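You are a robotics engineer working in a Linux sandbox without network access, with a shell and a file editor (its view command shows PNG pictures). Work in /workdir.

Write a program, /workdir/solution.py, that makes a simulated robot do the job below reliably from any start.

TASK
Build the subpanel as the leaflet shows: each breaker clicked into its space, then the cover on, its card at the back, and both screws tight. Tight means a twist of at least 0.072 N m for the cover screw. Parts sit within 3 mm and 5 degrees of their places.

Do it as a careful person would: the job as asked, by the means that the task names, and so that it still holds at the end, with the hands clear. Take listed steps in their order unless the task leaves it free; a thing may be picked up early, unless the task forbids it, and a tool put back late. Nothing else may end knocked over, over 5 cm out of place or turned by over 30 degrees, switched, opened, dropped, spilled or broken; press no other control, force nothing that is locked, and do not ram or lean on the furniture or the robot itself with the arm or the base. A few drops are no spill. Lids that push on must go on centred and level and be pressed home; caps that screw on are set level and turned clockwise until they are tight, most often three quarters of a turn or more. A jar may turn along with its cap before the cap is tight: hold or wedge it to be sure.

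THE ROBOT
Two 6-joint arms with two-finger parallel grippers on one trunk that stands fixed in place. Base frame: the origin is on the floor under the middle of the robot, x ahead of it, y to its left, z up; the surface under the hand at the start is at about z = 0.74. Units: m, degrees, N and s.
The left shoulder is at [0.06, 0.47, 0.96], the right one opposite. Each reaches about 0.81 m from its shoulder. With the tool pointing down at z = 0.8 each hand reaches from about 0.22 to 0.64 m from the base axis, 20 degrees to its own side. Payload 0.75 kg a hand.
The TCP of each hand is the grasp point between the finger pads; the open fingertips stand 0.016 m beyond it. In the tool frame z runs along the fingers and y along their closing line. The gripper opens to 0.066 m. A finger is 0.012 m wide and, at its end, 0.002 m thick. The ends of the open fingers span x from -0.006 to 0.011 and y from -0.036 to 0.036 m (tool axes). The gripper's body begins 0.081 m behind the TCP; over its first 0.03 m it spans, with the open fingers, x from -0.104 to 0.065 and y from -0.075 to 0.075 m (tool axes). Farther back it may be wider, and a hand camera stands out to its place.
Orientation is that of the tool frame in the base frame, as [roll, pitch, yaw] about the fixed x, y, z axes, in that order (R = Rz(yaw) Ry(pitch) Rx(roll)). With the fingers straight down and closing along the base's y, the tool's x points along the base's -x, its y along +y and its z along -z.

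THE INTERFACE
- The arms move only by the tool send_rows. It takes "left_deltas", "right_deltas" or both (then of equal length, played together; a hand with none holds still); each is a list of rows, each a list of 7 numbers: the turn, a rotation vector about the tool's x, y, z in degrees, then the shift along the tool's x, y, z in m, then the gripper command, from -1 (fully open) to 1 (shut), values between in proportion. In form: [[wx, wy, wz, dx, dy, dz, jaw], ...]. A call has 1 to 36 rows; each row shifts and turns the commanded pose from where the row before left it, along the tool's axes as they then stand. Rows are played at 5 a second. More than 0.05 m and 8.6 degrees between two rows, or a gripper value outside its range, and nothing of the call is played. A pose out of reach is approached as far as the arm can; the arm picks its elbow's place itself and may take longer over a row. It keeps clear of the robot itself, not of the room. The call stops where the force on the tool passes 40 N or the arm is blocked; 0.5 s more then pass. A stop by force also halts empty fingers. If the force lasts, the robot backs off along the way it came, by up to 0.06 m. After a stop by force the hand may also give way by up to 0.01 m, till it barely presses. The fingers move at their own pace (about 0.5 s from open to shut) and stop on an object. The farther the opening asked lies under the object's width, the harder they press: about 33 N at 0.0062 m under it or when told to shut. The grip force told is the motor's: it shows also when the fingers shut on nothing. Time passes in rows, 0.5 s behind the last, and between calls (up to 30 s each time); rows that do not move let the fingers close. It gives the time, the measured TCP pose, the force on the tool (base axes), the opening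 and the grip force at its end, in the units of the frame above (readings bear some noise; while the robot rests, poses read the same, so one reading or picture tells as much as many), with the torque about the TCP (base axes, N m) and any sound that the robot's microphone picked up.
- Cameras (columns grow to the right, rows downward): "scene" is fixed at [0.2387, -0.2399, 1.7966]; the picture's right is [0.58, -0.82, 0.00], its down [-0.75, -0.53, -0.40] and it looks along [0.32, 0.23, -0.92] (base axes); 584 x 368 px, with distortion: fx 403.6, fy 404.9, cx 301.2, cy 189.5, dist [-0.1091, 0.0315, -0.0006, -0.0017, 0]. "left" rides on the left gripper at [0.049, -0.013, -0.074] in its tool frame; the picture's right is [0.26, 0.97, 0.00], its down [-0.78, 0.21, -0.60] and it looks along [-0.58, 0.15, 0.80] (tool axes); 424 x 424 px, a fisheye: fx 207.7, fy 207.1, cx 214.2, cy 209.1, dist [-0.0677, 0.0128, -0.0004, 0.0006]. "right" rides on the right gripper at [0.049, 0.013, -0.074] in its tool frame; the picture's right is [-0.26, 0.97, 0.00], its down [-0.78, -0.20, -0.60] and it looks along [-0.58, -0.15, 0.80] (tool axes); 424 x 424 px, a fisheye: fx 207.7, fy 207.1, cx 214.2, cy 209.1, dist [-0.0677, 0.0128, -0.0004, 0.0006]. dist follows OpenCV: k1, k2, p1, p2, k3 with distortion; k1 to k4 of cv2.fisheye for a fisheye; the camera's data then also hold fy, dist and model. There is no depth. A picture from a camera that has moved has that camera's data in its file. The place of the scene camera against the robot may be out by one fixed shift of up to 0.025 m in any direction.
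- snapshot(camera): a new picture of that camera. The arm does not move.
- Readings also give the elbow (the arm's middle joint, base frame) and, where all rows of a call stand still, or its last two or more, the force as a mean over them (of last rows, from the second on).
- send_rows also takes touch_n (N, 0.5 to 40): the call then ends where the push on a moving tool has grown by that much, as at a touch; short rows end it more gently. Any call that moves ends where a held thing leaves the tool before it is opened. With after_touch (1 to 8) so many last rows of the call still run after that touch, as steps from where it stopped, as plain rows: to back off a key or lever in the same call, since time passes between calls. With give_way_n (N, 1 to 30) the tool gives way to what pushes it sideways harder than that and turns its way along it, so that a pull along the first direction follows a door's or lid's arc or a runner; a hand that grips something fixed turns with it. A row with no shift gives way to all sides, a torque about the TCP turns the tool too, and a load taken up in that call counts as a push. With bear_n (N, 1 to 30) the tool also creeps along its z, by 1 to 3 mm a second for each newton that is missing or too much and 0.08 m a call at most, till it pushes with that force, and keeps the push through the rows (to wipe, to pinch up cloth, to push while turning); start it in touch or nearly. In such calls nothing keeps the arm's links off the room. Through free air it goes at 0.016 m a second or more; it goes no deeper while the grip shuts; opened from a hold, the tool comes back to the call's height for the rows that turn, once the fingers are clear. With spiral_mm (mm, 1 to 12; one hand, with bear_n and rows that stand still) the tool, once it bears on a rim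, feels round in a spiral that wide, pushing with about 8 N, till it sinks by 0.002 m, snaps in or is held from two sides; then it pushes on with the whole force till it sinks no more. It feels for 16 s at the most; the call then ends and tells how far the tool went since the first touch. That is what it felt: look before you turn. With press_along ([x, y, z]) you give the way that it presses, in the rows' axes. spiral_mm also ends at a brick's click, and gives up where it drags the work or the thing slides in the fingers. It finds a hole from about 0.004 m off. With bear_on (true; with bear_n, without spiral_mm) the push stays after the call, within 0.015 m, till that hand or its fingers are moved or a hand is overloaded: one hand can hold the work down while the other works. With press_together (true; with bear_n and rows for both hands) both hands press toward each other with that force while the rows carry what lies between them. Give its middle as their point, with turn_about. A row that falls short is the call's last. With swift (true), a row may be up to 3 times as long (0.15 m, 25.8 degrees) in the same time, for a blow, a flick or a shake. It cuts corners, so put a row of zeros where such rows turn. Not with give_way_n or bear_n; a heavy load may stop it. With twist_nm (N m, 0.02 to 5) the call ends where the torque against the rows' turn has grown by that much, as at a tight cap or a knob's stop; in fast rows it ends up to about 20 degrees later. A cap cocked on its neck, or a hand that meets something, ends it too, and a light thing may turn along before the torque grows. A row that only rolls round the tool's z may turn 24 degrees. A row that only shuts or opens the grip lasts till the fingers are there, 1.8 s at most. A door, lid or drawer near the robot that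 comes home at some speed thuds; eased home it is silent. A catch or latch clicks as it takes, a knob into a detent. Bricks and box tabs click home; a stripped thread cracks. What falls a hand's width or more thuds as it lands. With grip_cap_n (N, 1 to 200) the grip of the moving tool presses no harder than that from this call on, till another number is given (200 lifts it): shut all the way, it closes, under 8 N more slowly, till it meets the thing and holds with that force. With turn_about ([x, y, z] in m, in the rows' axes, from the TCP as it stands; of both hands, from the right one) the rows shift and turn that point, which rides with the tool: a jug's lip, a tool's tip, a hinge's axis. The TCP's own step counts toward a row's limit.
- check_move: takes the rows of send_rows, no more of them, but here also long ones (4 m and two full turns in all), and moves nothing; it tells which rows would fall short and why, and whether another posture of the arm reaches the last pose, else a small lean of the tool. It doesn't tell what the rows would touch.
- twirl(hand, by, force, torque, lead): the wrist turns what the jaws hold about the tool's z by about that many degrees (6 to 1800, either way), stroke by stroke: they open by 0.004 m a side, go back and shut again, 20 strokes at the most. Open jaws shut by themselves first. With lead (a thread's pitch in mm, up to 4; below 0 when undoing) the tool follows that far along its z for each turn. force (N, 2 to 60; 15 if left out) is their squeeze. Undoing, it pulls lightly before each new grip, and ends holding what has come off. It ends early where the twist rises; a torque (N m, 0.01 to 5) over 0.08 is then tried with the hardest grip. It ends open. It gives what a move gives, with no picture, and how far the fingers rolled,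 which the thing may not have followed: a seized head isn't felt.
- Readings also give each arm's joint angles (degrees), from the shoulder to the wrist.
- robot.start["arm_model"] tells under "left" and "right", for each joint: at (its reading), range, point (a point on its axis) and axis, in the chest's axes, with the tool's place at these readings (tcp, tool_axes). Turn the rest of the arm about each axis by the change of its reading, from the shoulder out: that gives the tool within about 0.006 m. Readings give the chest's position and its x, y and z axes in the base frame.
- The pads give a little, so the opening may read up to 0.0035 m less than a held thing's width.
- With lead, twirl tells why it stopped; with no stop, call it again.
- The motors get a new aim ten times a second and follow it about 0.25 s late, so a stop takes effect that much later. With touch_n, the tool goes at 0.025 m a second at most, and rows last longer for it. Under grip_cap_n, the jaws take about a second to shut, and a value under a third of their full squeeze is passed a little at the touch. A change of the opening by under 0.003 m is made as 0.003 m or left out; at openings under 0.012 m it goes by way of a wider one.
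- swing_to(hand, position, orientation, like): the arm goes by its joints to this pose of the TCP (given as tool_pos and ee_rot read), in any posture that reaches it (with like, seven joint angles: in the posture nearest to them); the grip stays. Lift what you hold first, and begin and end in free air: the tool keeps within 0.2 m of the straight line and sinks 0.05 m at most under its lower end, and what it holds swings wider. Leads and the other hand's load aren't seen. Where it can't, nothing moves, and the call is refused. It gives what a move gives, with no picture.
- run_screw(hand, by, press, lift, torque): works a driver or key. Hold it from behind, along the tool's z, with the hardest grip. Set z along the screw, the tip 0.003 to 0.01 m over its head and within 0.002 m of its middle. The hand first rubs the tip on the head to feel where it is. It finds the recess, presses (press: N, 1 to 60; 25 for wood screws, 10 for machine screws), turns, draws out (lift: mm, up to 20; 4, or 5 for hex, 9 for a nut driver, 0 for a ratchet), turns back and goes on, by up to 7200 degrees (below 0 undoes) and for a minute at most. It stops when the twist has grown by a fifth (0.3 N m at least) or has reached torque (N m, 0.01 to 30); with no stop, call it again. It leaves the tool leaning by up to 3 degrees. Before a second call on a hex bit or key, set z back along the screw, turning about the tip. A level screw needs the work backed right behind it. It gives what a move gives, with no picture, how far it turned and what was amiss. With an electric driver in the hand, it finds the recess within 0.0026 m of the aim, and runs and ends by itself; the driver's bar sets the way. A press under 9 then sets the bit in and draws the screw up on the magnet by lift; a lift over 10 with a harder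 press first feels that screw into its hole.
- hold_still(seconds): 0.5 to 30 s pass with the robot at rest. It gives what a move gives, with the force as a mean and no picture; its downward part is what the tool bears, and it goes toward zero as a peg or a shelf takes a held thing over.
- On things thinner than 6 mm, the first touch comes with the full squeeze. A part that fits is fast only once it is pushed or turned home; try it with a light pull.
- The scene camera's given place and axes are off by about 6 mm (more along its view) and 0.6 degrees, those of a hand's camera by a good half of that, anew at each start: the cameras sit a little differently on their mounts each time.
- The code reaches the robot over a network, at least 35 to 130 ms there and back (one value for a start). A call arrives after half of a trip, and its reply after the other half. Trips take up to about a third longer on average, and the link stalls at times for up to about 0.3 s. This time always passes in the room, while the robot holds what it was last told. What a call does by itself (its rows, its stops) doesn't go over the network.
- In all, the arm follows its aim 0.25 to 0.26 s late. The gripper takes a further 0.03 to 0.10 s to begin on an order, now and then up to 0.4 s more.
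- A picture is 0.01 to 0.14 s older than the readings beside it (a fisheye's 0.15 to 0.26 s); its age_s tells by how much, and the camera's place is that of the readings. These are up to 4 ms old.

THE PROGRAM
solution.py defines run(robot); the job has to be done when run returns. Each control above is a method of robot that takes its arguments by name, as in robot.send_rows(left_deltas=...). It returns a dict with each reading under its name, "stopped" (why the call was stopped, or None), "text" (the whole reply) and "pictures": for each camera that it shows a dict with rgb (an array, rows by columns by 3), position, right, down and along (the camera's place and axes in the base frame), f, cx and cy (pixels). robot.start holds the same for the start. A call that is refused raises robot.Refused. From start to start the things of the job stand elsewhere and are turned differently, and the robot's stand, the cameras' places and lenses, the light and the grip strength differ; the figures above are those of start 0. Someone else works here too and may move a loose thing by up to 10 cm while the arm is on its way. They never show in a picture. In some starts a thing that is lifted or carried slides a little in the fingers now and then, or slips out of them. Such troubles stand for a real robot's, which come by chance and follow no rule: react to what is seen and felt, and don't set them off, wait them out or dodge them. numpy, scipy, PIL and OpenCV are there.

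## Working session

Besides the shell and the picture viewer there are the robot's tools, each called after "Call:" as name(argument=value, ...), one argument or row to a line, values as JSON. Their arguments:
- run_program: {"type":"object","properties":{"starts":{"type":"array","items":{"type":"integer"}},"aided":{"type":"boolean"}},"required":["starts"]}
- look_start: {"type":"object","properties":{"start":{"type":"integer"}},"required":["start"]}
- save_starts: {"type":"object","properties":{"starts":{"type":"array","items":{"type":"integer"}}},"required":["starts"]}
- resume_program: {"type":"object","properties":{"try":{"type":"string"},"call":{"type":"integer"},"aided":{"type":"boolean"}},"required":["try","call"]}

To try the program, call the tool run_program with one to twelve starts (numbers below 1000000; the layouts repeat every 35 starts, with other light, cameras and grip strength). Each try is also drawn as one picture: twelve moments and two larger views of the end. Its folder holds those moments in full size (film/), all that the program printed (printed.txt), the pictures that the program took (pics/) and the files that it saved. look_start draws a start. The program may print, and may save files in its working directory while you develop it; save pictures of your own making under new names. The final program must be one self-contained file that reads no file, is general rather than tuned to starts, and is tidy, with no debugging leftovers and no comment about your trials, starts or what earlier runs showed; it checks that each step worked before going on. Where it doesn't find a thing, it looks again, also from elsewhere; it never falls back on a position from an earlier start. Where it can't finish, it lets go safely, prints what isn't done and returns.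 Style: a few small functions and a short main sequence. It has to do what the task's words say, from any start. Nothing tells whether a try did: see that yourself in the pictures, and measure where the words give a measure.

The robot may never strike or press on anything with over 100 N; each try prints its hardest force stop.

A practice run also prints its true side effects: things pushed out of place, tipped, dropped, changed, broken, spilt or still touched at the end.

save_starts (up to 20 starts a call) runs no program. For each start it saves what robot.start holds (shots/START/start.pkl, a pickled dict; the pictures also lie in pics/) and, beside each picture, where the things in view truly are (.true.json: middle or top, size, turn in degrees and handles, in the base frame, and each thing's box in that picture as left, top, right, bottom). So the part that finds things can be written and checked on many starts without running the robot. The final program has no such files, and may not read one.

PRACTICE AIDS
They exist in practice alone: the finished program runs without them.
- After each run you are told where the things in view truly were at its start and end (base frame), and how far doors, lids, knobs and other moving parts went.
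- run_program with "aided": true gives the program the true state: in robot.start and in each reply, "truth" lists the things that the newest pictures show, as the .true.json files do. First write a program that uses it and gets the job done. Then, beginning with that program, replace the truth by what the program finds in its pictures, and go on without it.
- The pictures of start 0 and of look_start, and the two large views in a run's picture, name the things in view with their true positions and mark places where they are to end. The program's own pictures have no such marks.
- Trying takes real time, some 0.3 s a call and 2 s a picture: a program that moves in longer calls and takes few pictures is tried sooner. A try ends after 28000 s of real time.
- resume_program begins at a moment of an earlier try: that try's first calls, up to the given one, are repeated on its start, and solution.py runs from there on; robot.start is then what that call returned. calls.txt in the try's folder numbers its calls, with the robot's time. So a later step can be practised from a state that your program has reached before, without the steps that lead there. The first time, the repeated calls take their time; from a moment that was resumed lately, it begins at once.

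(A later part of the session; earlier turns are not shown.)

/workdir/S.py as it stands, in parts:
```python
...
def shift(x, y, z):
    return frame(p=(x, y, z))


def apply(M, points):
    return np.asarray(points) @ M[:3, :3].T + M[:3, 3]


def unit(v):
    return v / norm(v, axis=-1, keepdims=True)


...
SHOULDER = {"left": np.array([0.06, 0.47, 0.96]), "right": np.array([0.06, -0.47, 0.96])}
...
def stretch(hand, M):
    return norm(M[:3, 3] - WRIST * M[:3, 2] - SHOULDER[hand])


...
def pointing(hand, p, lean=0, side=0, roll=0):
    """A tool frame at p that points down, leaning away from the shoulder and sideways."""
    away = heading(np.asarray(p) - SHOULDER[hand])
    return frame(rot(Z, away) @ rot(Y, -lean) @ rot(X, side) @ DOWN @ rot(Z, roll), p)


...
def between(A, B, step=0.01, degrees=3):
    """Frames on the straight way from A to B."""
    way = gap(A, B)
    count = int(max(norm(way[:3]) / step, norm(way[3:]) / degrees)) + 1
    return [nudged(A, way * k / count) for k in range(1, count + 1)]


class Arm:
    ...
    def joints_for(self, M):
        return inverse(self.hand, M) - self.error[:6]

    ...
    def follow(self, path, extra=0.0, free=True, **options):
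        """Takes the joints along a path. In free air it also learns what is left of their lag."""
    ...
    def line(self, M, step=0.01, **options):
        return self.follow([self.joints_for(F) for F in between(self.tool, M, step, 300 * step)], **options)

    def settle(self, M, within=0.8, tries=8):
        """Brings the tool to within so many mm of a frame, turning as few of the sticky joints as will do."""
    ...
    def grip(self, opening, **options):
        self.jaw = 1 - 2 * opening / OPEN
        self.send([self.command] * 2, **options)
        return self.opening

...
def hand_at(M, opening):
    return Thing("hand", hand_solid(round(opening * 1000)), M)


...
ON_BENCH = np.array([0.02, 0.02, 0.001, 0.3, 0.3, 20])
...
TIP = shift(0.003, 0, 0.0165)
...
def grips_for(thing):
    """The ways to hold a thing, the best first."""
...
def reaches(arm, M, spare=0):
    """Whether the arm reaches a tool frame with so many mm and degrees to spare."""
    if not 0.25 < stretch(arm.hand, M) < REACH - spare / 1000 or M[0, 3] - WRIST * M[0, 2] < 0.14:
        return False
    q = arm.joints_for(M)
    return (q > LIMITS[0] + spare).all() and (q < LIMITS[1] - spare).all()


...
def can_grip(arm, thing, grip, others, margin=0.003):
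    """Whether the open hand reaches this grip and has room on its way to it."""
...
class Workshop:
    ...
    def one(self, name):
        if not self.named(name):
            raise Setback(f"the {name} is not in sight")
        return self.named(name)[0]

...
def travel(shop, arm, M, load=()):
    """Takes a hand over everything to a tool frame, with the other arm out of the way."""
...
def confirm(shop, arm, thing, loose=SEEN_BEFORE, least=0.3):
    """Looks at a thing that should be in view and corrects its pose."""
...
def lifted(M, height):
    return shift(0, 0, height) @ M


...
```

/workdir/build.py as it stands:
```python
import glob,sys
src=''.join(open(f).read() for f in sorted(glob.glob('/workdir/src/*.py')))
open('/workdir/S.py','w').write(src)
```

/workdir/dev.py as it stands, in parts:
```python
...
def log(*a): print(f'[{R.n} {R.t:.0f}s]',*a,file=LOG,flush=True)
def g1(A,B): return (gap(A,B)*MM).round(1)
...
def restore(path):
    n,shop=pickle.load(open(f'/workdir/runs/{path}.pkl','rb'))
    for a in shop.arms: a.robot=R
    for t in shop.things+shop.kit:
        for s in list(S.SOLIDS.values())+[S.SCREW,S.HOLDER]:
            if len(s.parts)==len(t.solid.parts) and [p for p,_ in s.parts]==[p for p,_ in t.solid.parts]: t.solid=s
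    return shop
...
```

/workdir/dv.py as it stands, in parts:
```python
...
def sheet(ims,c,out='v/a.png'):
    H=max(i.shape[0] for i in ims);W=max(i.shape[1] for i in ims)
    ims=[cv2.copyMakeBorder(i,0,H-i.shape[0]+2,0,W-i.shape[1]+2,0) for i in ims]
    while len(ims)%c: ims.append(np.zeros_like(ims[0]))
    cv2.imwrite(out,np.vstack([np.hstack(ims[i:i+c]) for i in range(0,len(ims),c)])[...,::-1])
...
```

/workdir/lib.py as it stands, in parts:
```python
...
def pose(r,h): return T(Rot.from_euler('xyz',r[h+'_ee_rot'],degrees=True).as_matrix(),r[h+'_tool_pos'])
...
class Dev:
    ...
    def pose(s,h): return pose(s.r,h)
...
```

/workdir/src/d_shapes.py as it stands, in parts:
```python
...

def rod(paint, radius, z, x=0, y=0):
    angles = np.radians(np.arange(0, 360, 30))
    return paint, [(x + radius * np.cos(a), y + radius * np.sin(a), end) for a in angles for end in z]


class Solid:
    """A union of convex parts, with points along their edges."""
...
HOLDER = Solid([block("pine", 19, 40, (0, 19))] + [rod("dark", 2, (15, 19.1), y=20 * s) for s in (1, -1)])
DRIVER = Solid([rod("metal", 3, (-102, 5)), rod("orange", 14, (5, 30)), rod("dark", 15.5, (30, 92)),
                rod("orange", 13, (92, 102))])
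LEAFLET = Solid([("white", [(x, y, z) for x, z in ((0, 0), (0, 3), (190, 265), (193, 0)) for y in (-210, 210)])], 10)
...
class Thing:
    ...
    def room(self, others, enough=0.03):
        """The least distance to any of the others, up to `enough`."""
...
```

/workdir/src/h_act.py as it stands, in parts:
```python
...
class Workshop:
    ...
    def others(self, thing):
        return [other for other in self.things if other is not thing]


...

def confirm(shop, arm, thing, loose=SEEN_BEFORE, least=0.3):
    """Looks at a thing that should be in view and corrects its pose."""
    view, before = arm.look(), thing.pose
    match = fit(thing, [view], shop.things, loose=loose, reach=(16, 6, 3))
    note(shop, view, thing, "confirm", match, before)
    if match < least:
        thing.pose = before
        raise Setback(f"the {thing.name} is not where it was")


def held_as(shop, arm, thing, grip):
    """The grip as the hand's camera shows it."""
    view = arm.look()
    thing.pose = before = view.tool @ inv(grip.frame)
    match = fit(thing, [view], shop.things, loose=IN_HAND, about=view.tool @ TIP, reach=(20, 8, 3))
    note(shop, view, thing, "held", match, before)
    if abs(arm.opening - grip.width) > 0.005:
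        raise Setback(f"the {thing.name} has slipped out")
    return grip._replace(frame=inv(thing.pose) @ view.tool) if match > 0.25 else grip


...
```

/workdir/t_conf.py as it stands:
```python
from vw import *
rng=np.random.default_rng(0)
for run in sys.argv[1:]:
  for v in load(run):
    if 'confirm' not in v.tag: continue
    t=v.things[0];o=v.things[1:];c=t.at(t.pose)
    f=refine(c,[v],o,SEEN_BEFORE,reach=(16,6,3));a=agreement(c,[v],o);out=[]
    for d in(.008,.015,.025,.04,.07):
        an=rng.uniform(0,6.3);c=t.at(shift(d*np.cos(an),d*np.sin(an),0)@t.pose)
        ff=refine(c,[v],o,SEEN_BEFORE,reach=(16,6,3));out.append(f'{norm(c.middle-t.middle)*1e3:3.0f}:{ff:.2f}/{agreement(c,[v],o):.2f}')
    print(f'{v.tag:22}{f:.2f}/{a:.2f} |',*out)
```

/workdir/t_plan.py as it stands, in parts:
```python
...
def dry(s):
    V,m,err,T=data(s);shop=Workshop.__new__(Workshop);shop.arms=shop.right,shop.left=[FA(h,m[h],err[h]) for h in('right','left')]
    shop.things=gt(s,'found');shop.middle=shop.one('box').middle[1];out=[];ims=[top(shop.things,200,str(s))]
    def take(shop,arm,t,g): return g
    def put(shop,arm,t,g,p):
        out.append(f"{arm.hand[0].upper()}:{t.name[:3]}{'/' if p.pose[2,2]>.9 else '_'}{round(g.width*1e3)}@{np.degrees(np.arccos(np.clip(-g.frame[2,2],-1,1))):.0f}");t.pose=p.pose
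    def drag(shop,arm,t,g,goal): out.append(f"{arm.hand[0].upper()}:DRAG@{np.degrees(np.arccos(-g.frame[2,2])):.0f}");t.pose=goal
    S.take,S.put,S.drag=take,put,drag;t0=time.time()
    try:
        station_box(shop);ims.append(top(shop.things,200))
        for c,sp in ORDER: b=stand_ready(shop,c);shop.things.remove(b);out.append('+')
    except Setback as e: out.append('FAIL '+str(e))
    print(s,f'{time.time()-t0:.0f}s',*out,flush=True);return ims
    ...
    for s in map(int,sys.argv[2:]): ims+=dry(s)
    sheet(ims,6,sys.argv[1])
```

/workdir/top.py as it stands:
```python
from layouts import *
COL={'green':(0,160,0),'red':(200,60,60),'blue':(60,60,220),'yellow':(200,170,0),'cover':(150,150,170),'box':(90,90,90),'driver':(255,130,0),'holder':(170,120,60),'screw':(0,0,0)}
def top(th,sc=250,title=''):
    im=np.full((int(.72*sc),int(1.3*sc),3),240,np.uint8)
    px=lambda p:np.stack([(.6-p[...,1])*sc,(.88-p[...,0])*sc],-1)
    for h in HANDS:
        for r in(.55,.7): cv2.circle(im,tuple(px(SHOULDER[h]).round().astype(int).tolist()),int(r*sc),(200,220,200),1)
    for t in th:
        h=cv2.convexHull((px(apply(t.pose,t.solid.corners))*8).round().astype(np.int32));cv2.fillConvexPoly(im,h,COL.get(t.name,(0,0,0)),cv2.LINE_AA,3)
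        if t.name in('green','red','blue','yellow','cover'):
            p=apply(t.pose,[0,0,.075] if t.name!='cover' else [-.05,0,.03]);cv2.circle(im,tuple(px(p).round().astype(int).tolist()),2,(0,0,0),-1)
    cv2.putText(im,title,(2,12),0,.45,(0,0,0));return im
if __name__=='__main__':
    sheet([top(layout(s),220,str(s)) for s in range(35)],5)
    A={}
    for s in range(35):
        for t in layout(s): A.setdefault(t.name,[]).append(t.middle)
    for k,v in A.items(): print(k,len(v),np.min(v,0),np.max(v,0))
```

View /workdir/v/a.png

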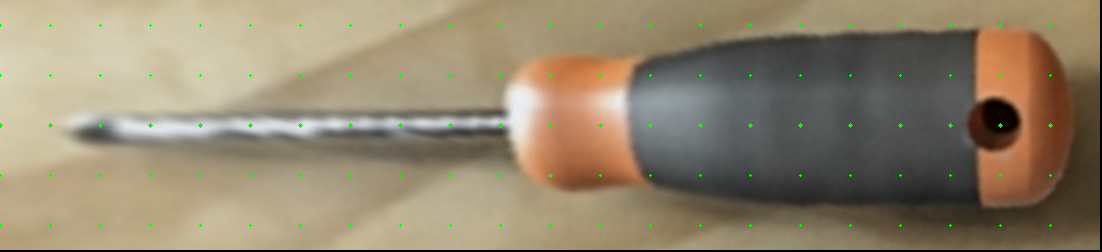

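```bash
cd /workdir && export OMP_NUM_THREADS=1 && python3 - <<'EOF'
import re
p='src/d_shapes.py';s=open(p).read()
s=s.replace('''def rod(paint, radius, z, x=0, y=0):
    angles = np.radians(np.arange(0, 360, 30))
    return paint, [(x + radius * np.cos(a), y + radius * np.sin(a), end) for a in angles for end in z]''','''def rod(paint, radii, heights, y=0):
    angles = np.radians(np.arange(0, 360, 30))
    return paint, [(r * np.cos(a), y + r * np.sin(a), z) for a in angles for r, z in np.broadcast(radii, heights)]''')
s=s.replace('''DRIVER = Solid([rod("metal", 3, (-102, 5)), rod("orange", 14, (5, 30)), rod("dark", 15.5, (30, 92)),
                rod("orange", 13, (92, 102))])''','''DRIVER = Solid([rod("metal", 2.8, (-100, -11)), rod("orange", (8, 13, 12), (-11, -3, 14)),
                rod("dark", (12, 15.7, 16.4), (14, 38, 83)), rod("orange", (16.4, 16, 10), (83, 94, 101))], 5)''')
open(p,'w').write(s)
p='src/h_act.py';s=open(p).read()
s=s.replace("least=0.3","least=0.12").replace("if match > 0.25 else grip","if match > 0.12 else grip")
open(p,'w').write(s)
EOF
python3 build.py; python3 t_conf.py 028_start0; cat > t_why.py <<'EOF'
import t_plan,S
from t_plan import *
pa=S.put_aside
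def put_aside(shop,t,k):
    r=pa(shop,t,k)
    if not r:
        o=shop.others(t);print('  no put_aside',t.name,t.middle,'up',t.pose[2,:3].round(1),[(a.hand,sum(reaches(a,t.pose@g.frame) for g in grips_for(t)),sum(can_grip(a,t,g,o) for g in grips_for(t))) for a in shop.arms],sorted([(round(t.room([x],.1)*1e3),x.name) for x in o])[:2])
    return r
S.put_aside=put_aside
for s in map(int,sys.argv[1:]): dry(s)
EOF
python3 t_why.py 3 8 11 18 22 13 7 20 2>&1 | cut -c1-220 | uniq
```

```text
0 confirm driver      0.57/0.76 |   3:0.58/0.77   9:0.46/0.70  16:0.14/0.38  39:0.06/0.04  63:0.19/0.05
2 confirm driver      0.54/0.63 |   3:0.55/0.64   0:0.40/0.63  17:0.09/0.14  45:0.07/0.10  70:0.00/0.03
  no put_aside green [ 0.6142 -0.2776  0.766 ] up [-0. -1. -0.] [('right', np.int64(8), 0), ('left', 0, 0)] [(1, 'box'), (56, 'leaflet')]
3 1s L:red_43@65 R:blu/43@55 R:dri_31@90 R:scr_9@70 R:red/43@55 FAIL there is no room on the bench
  no put_aside driver [ 0.4514 -0.1247  0.7527] up [ 1. -0.  0.] [('right', np.int64(18), 0), ('left', np.int64(6), 0)] [(20, 'box'), (100, 'blue')]
8 0s R:red_43@75 R:blu/43@55 FAIL there is no room on the bench
  no put_aside driver [ 0.4458 -0.0498  0.7517] up [1. 0. 0.] [('right', np.int64(10), 0), ('left', np.int64(12), 0)] [(21, 'box'), (84, 'red')]
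  no put_aside driver [ 0.4458 -0.0498  0.7517] up [1. 0. 0.] [('right', np.int64(10), 0), ('left', np.int64(12), 0)] [(21, 'box'), (90, 'green')]
11 0s R:blu/43@90 L:red_43@55 R:red/43@55 FAIL there is no room on the bench
  no put_aside driver [ 0.4572 -0.0434  0.7526] up [ 1. -0.  0.] [('right', np.int64(12), 0), ('left', np.int64(12), 0)] [(17, 'box'), (72, 'blue')]
  no put_aside driver [ 0.4572 -0.0434  0.7526] up [ 1. -0.  0.] [('right', np.int64(12), 0), ('left', np.int64(12), 0)] [(17, 'box'), (81, 'cover')]
18 0s R:red/43@55 L:red_43@55 R:blu_58@90 FAIL there is no room on the bench
  no put_aside driver [ 0.4556 -0.0393  0.7524] up [1. 0. 0.] [('right', np.int64(12), 0), ('left', np.int64(12), 0)] [(19, 'box'), (82, 'red')]
  no put_aside driver [ 0.4556 -0.0393  0.7524] up [1. 0. 0.] [('right', np.int64(12), 0), ('left', np.int64(12), 0)] [(19, 'box'), (83, 'blue')]
22 0s R:red/43@55 R:blu/43@55 R:red/43@75 FAIL there is no room on the bench
13 1s R:blu/43@55 R:red/43@35 R:dri_31@90 R:DRAG@25 R:gre_58@90 R:gre/43@55 + + + L:yel/43@55 + R:red/43@75 + L:blu_43@55 L:blu_43@55 L:blu_43@55 L:blu_43@55 L:blu_43@55 L:blu_43@55 FAIL no blue breaker can be taken
7 1s R:blu/43@65 R:red/43@55 R:dri_31@110 R:DRAG@25 R:gre_58@90 R:gre/43@55 + + + L:red_43@90 FAIL no yellow breaker can be taken
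  no put_aside screw [ 0.705  -0.299   0.7435] up [-1.   0.   0.1] [('right', np.int64(2), 0), ('left', 0, 0)] [(12, 'screw'), (22, 'green')]
  no put_aside screw [ 0.6812 -0.319   0.7435] up [-1.   0.   0.1] [('right', np.int64(0), 0), ('left', 0, 0)] [(12, 'screw'), (30, 'green')]
  no put_aside screw [ 0.705  -0.299   0.7435] up [-1.   0.   0.1] [('right', np.int64(2), 0), ('left', 0, 0)] [(12, 'screw'), (22, 'green')]
  no put_aside screw [ 0.6812 -0.319   0.7435] up [-1.   0.   0.1] [('right', np.int64(0), 0), ('left', 0, 0)] [(12, 'screw'), (30, 'green')]
20 0s R:blu/43@55 R:dri_31@110 L:DRAG@25 R:red/43@90 FAIL no green breaker can be taken
```

```bash
cd /workdir && export OMP_NUM_THREADS=1 && python3 - <<'EOF'
p='t_plan.py';s=open(p).read()
s=s.replace("out.append('FAIL '+str(e))","out.append('FAIL '+str(e));ims.append(top(shop.things,300,f'{s} fail'))")
s=s.replace("sheet(ims,6,sys.argv[1])","sheet([i for i in ims if len(i)>200] or ims,3,sys.argv[1])")
open(p,'w').write(s)
EOF
rm v/a.png; python3 t_plan.py v/a.png 7 13 20
```

```text
7 1s R:blu/43@65 R:red/43@55 R:dri_31@110 R:DRAG@25 R:gre_58@90 R:gre/43@55 + + + L:red_43@90 FAIL no yellow breaker can be taken
13 1s R:blu/43@55 R:red/43@35 R:dri_31@90 R:DRAG@25 R:gre_58@90 R:gre/43@55 + + + L:yel/43@55 + R:red/43@75 + L:blu_43@55 L:blu_43@55 L:blu_43@55 L:blu_43@55 L:blu_43@55 L:blu_43@55 FAIL no blue breaker can be taken
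20 0s R:blu/43@55 R:dri_31@110 L:DRAG@25 R:red/43@90 FAIL no green breaker can be taken
```

View /workdir/v/a.png

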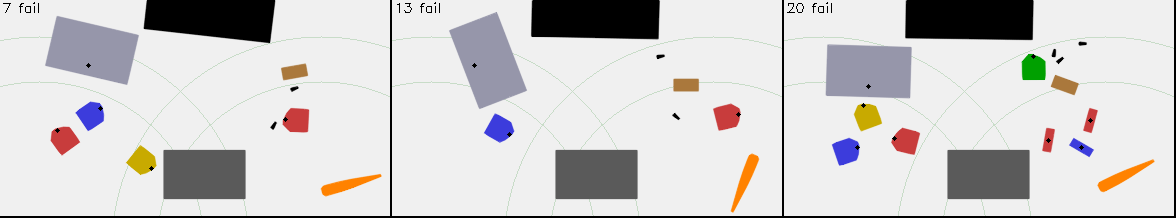

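```bash
cd /workdir && cat > solution.py <<'EOF'
import sys; sys.path.insert(0,'/workdir')
from dev import *
import dev
def slide(shop,arm,thing,p,lean,d,press,roll=0):
    arm.grip(0)
    M=pointing(arm.hand,p,lean,0,roll);M=shift(*(p-apply(M,TIP[:3,3])))@M;M=lifted(M,p[2]-hand_at(M,0).lowest)
    log('reach',reaches(arm,M),stretch(arm.hand,M))
    travel(shop,arm,lifted(M,.02));confirm(shop,arm,thing,least=0);arm.line(lifted(M,.003));arm.settle(lifted(M,.003),1.5,2);f0=arm.force
    arm.line(lifted(M,-press),.002,free=False);log('pressed',g1(M,arm.tool),arm.force-f0)
    way=d*unit((SHOULDER[arm.hand]-p)*[1,1,0])
    for k in (.33,.66,1):
        N=shift(*way*k)@M;arm.follow([arm.joints_for(F) for F in between(shift(*way*(k-.33))@lifted(M,-press),lifted(N,-press),.006)],free=False);log('slid',g1(N,arm.tool),arm.force-f0)
    arm.line(lifted(arm.tool,.03),free=False)
    thing.pose=shift(*way)@thing.pose;confirm(shop,arm,thing,ON_BENCH,least=0)
@guarded
def run(robot):
    shop=restore('028_start0/cp_survey')
    g=shop.one('green');slide(shop,shop.right,g,g.middle+.025*Z,35,.05,.004)
    c=shop.one('cover');slide(shop,shop.left,c,apply(c.pose,[-.06,.07,.0115]),35,.06,.004)
EOF
```

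```text
(no output)
```

Call:
resume_program(
  try="028_start0",
  call=81,
  aided=true,
)

```text
start 0: the program ran to its end; ended at 190 s after 24 calls; force stops 0; side effects: none; picture: runs/029_start0/film.png
truly, at the start (base frame, m): panel cover middle [0.714, 0.253, 0.756], turned -107.0 degrees; double breaker middle [0.686, -0.311, 0.765], turned -64.0 degrees; single breaker middle [0.526, 0.136, 0.752], turned 10.0 degrees; single breaker middle [0.524, -0.308, 0.752], turned -4.0 degrees; single breaker middle [0.415, 0.16, 0.752], turned -102.0 degrees; single breaker middle [0.529, -0.392, 0.782], turned -98.0 degrees; single breaker middle [0.532, 0.278, 0.752], turned -2.0 degrees; single breaker middle [0.549, -0.47, 0.752], turned 169.0 degrees; panel screwdriver middle [0.465, -0.1, 0.755], turned -112.0 degrees; subpanel box middle [0.62, -0.1, 0.777], turned -90.0 degrees
truly, at the end (base frame, m): panel cover middle [0.712, 0.253, 0.756], turned -107.0 degrees; double breaker middle [0.671, -0.314, 0.765], turned -62.0 degrees; single breaker middle [0.526, 0.136, 0.752], turned 10.0 degrees; single breaker middle [0.524, -0.308, 0.752], turned -4.0 degrees; single breaker middle [0.415, 0.16, 0.752], turned -102.0 degrees; single breaker middle [0.529, -0.392, 0.782], turned -98.0 degrees; single breaker middle [0.532, 0.278, 0.752], turned -2.0 degrees; single breaker middle [0.549, -0.47, 0.752], turned 169.0 degrees; electrical tape roll middle [0.94, 0.35, 0.75], turned -90.0 degrees; cover screw holder middle [0.65, -0.43, 0.749], turned -90.0 degrees
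calls 24 t 190 cpu 1
```

```bash
cd /workdir && cat runs/029_start0/log.txt; rm v/a.png; python3 vw.py 029 4 0 0.8
```

```text
[1 142s] reach True 0.5301729581419906
[5 158s] confirm green 0.6057 [-1.6 -0.1  0.9  0.1  0.  -1.1] v0 truth double breaker [-3.  -7.8 -1.3] tilt 90
[7 161s] pressed [ 1.1  1.1  0.2  0.2 -0.2  0.4] [-7.7 -2.4  5.6]
[8 163s] slid [ 1.8  1.5 -0.2  0.1 -0.3  0.4] [ 8.   2.3 -3.4]
[9 164s] slid [ 2.6  1.2 -0.1  0.1 -0.4  0.2] [ 8.5  1.8 -3.4]
[10 166s] slid [ 2.5  1.1  0.1  0.1 -0.6  0.1] [ 7.4  0.8 -3.6]
[12 168s] confirm green 0.0509 [ 5.9 -5.7  0.7  0.2  0.1  2.9] v1 truth double breaker [26.3  8.7 -2.2] tilt 90
[13 169s] reach True 0.5068912861832859
[16 178s] confirm cover 0.6655 [-0.1  0.5 -0.1 -0.   0.2  0.1] v2 truth panel cover [ 1.8 -8.2  0.2] tilt 0
[19 183s] pressed [ 1.7 -0.7 -0.7 -0.2 -0.5 -0.3] [-3.7  1.2  1.1]
[20 185s] slid [ 0.2 -0.4 -0.3  0.2 -0.2 -0.2] [11.7 -1.7 -4.9]
[21 186s] slid [-0.7  1.6 -4.1  0.1  0.1  0. ] [10.3 -2.3 -4.3]
[22 188s] slid [-0.6  0.2 -4.8  0.1 -0.   0. ] [10.5 -2.4 -4.8]
[24 190s] confirm cover 0.0302 [  3.7 -12.5  -3.    0.2   0.8   7.3] v3 truth panel cover [54.6 -7.6  3.2] tilt 0
```

View /workdir/v/a.png

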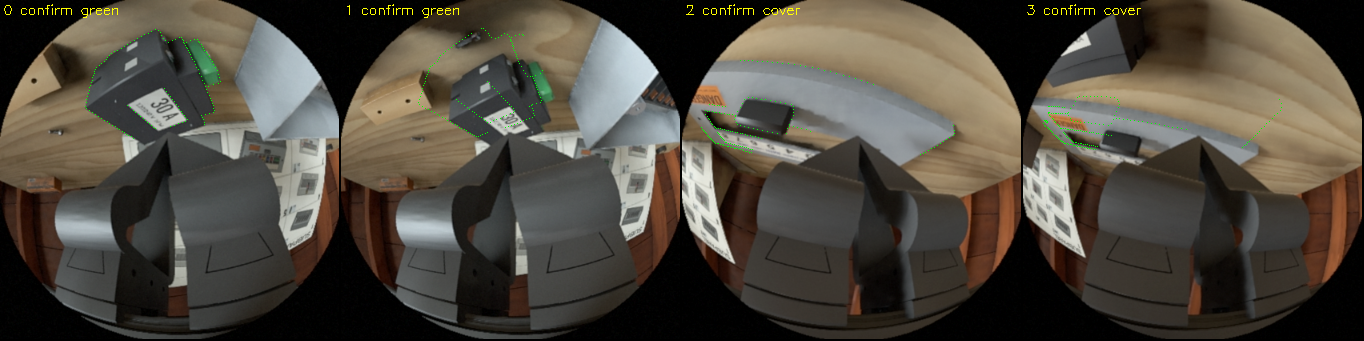

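```bash
cd /workdir && sed -i 's/35,.05,.004)/35,.05,.012)/; s/35,.06,.004)/35,.06,.016)/' solution.py
```

```text
(no output)
```

Call:
resume_program(
  try="028_start0",
  call=81,
  aided=true,
)

```text
start 0: the program ran to its end; ended at 191 s after 23 calls; force stops 0; side effects: none; picture: runs/030_start0/film.png
truly, at the start (base frame, m): panel cover middle [0.714, 0.253, 0.756], turned -107.0 degrees; double breaker middle [0.686, -0.311, 0.765], turned -64.0 degrees; single breaker middle [0.526, 0.136, 0.752], turned 10.0 degrees; single breaker middle [0.524, -0.308, 0.752], turned -4.0 degrees; single breaker middle [0.415, 0.16, 0.752], turned -102.0 degrees; single breaker middle [0.529, -0.392, 0.782], turned -98.0 degrees; single breaker middle [0.532, 0.278, 0.752], turned -2.0 degrees; single breaker middle [0.549, -0.47, 0.752], turned 169.0 degrees; panel screwdriver middle [0.465, -0.1, 0.755], turned -112.0 degrees; subpanel box middle [0.62, -0.1, 0.777], turned -90.0 degrees
truly, at the end (base frame, m): panel cover middle [0.689, 0.263, 0.756], turned -101.0 degrees; double breaker middle [0.644, -0.32, 0.765], turned -63.0 degrees; single breaker middle [0.526, 0.136, 0.752], turned 10.0 degrees; single breaker middle [0.524, -0.308, 0.752], turned -4.0 degrees; single breaker middle [0.415, 0.16, 0.752], turned -102.0 degrees; single breaker middle [0.529, -0.392, 0.782], turned -98.0 degrees; single breaker middle [0.532, 0.278, 0.752], turned -2.0 degrees; single breaker middle [0.549, -0.47, 0.752], turned 169.0 degrees; electrical tape roll middle [0.94, 0.35, 0.75], turned -90.0 degrees; cover screw holder middle [0.65, -0.43, 0.749], turned -90.0 degrees
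calls 23 t 191 cpu 1
```

```bash
cd /workdir && cat runs/030_start0/log.txt
```

```text
[1 142s] reach True 0.5301729581419906
[5 158s] confirm green 0.6127 [-1.5 -0.2  1.   0.   0.  -1.1] v0 truth double breaker [-3.1 -7.7 -1.4] tilt 90
[7 162s] pressed [ 3.8  1.6  0.  -0.2 -1.3  0.7] [-0.2 -1.1  8.5]
[8 163s] slid [ 4.3  0.2 -0.1  0.7 -1.4 -0.4] [11.6  3.8 -1.2]
[9 165s] slid [ 7.1  1.5  0.1  0.1 -1.5  0.4] [11.   2.4 -1.4]
[10 166s] slid [ 5.4  2.6 -0.   0.7 -1.7 -0.3] [10.1  2.4 -1.3]
[12 168s] confirm green 0.5562 [ 7.2  3.8 -0.  -0.   0.   0.7] v1 truth double breaker [-3.6 -7.5 -1.4] tilt 90
[13 170s] reach True 0.5068912861832859
[16 179s] confirm cover 0.676 [-0.3  0.8  0.1 -0.1  0.2  0.3] v2 truth panel cover [ 2.  -8.5  0. ] tilt 0
[18 183s] pressed [ 6.9 -0.5 -1.  -0.2 -1.6  0.1] [-1.7  3.   9.8]
[19 185s] slid [ 6.2 -2.1 -0.8 -0.4 -1.8 -0. ] [14.8 -0.3 -0.4]
[20 187s] slid [ 6.4 -0.9 -0.8 -0.6 -1.5 -0.2] [14.4 -2.9 -0.7]
[21 189s] slid [ 5.  -3.  -2.3 -0.4 -1.6 -0.4] [11.2 -2.1 -1. ]
[23 191s] confirm cover 0.0356 [-3.7 -1.6 -0.8  1.1  0.8 -1.1] v3 truth panel cover [39.2 -8.5  0.9] tilt 0
```

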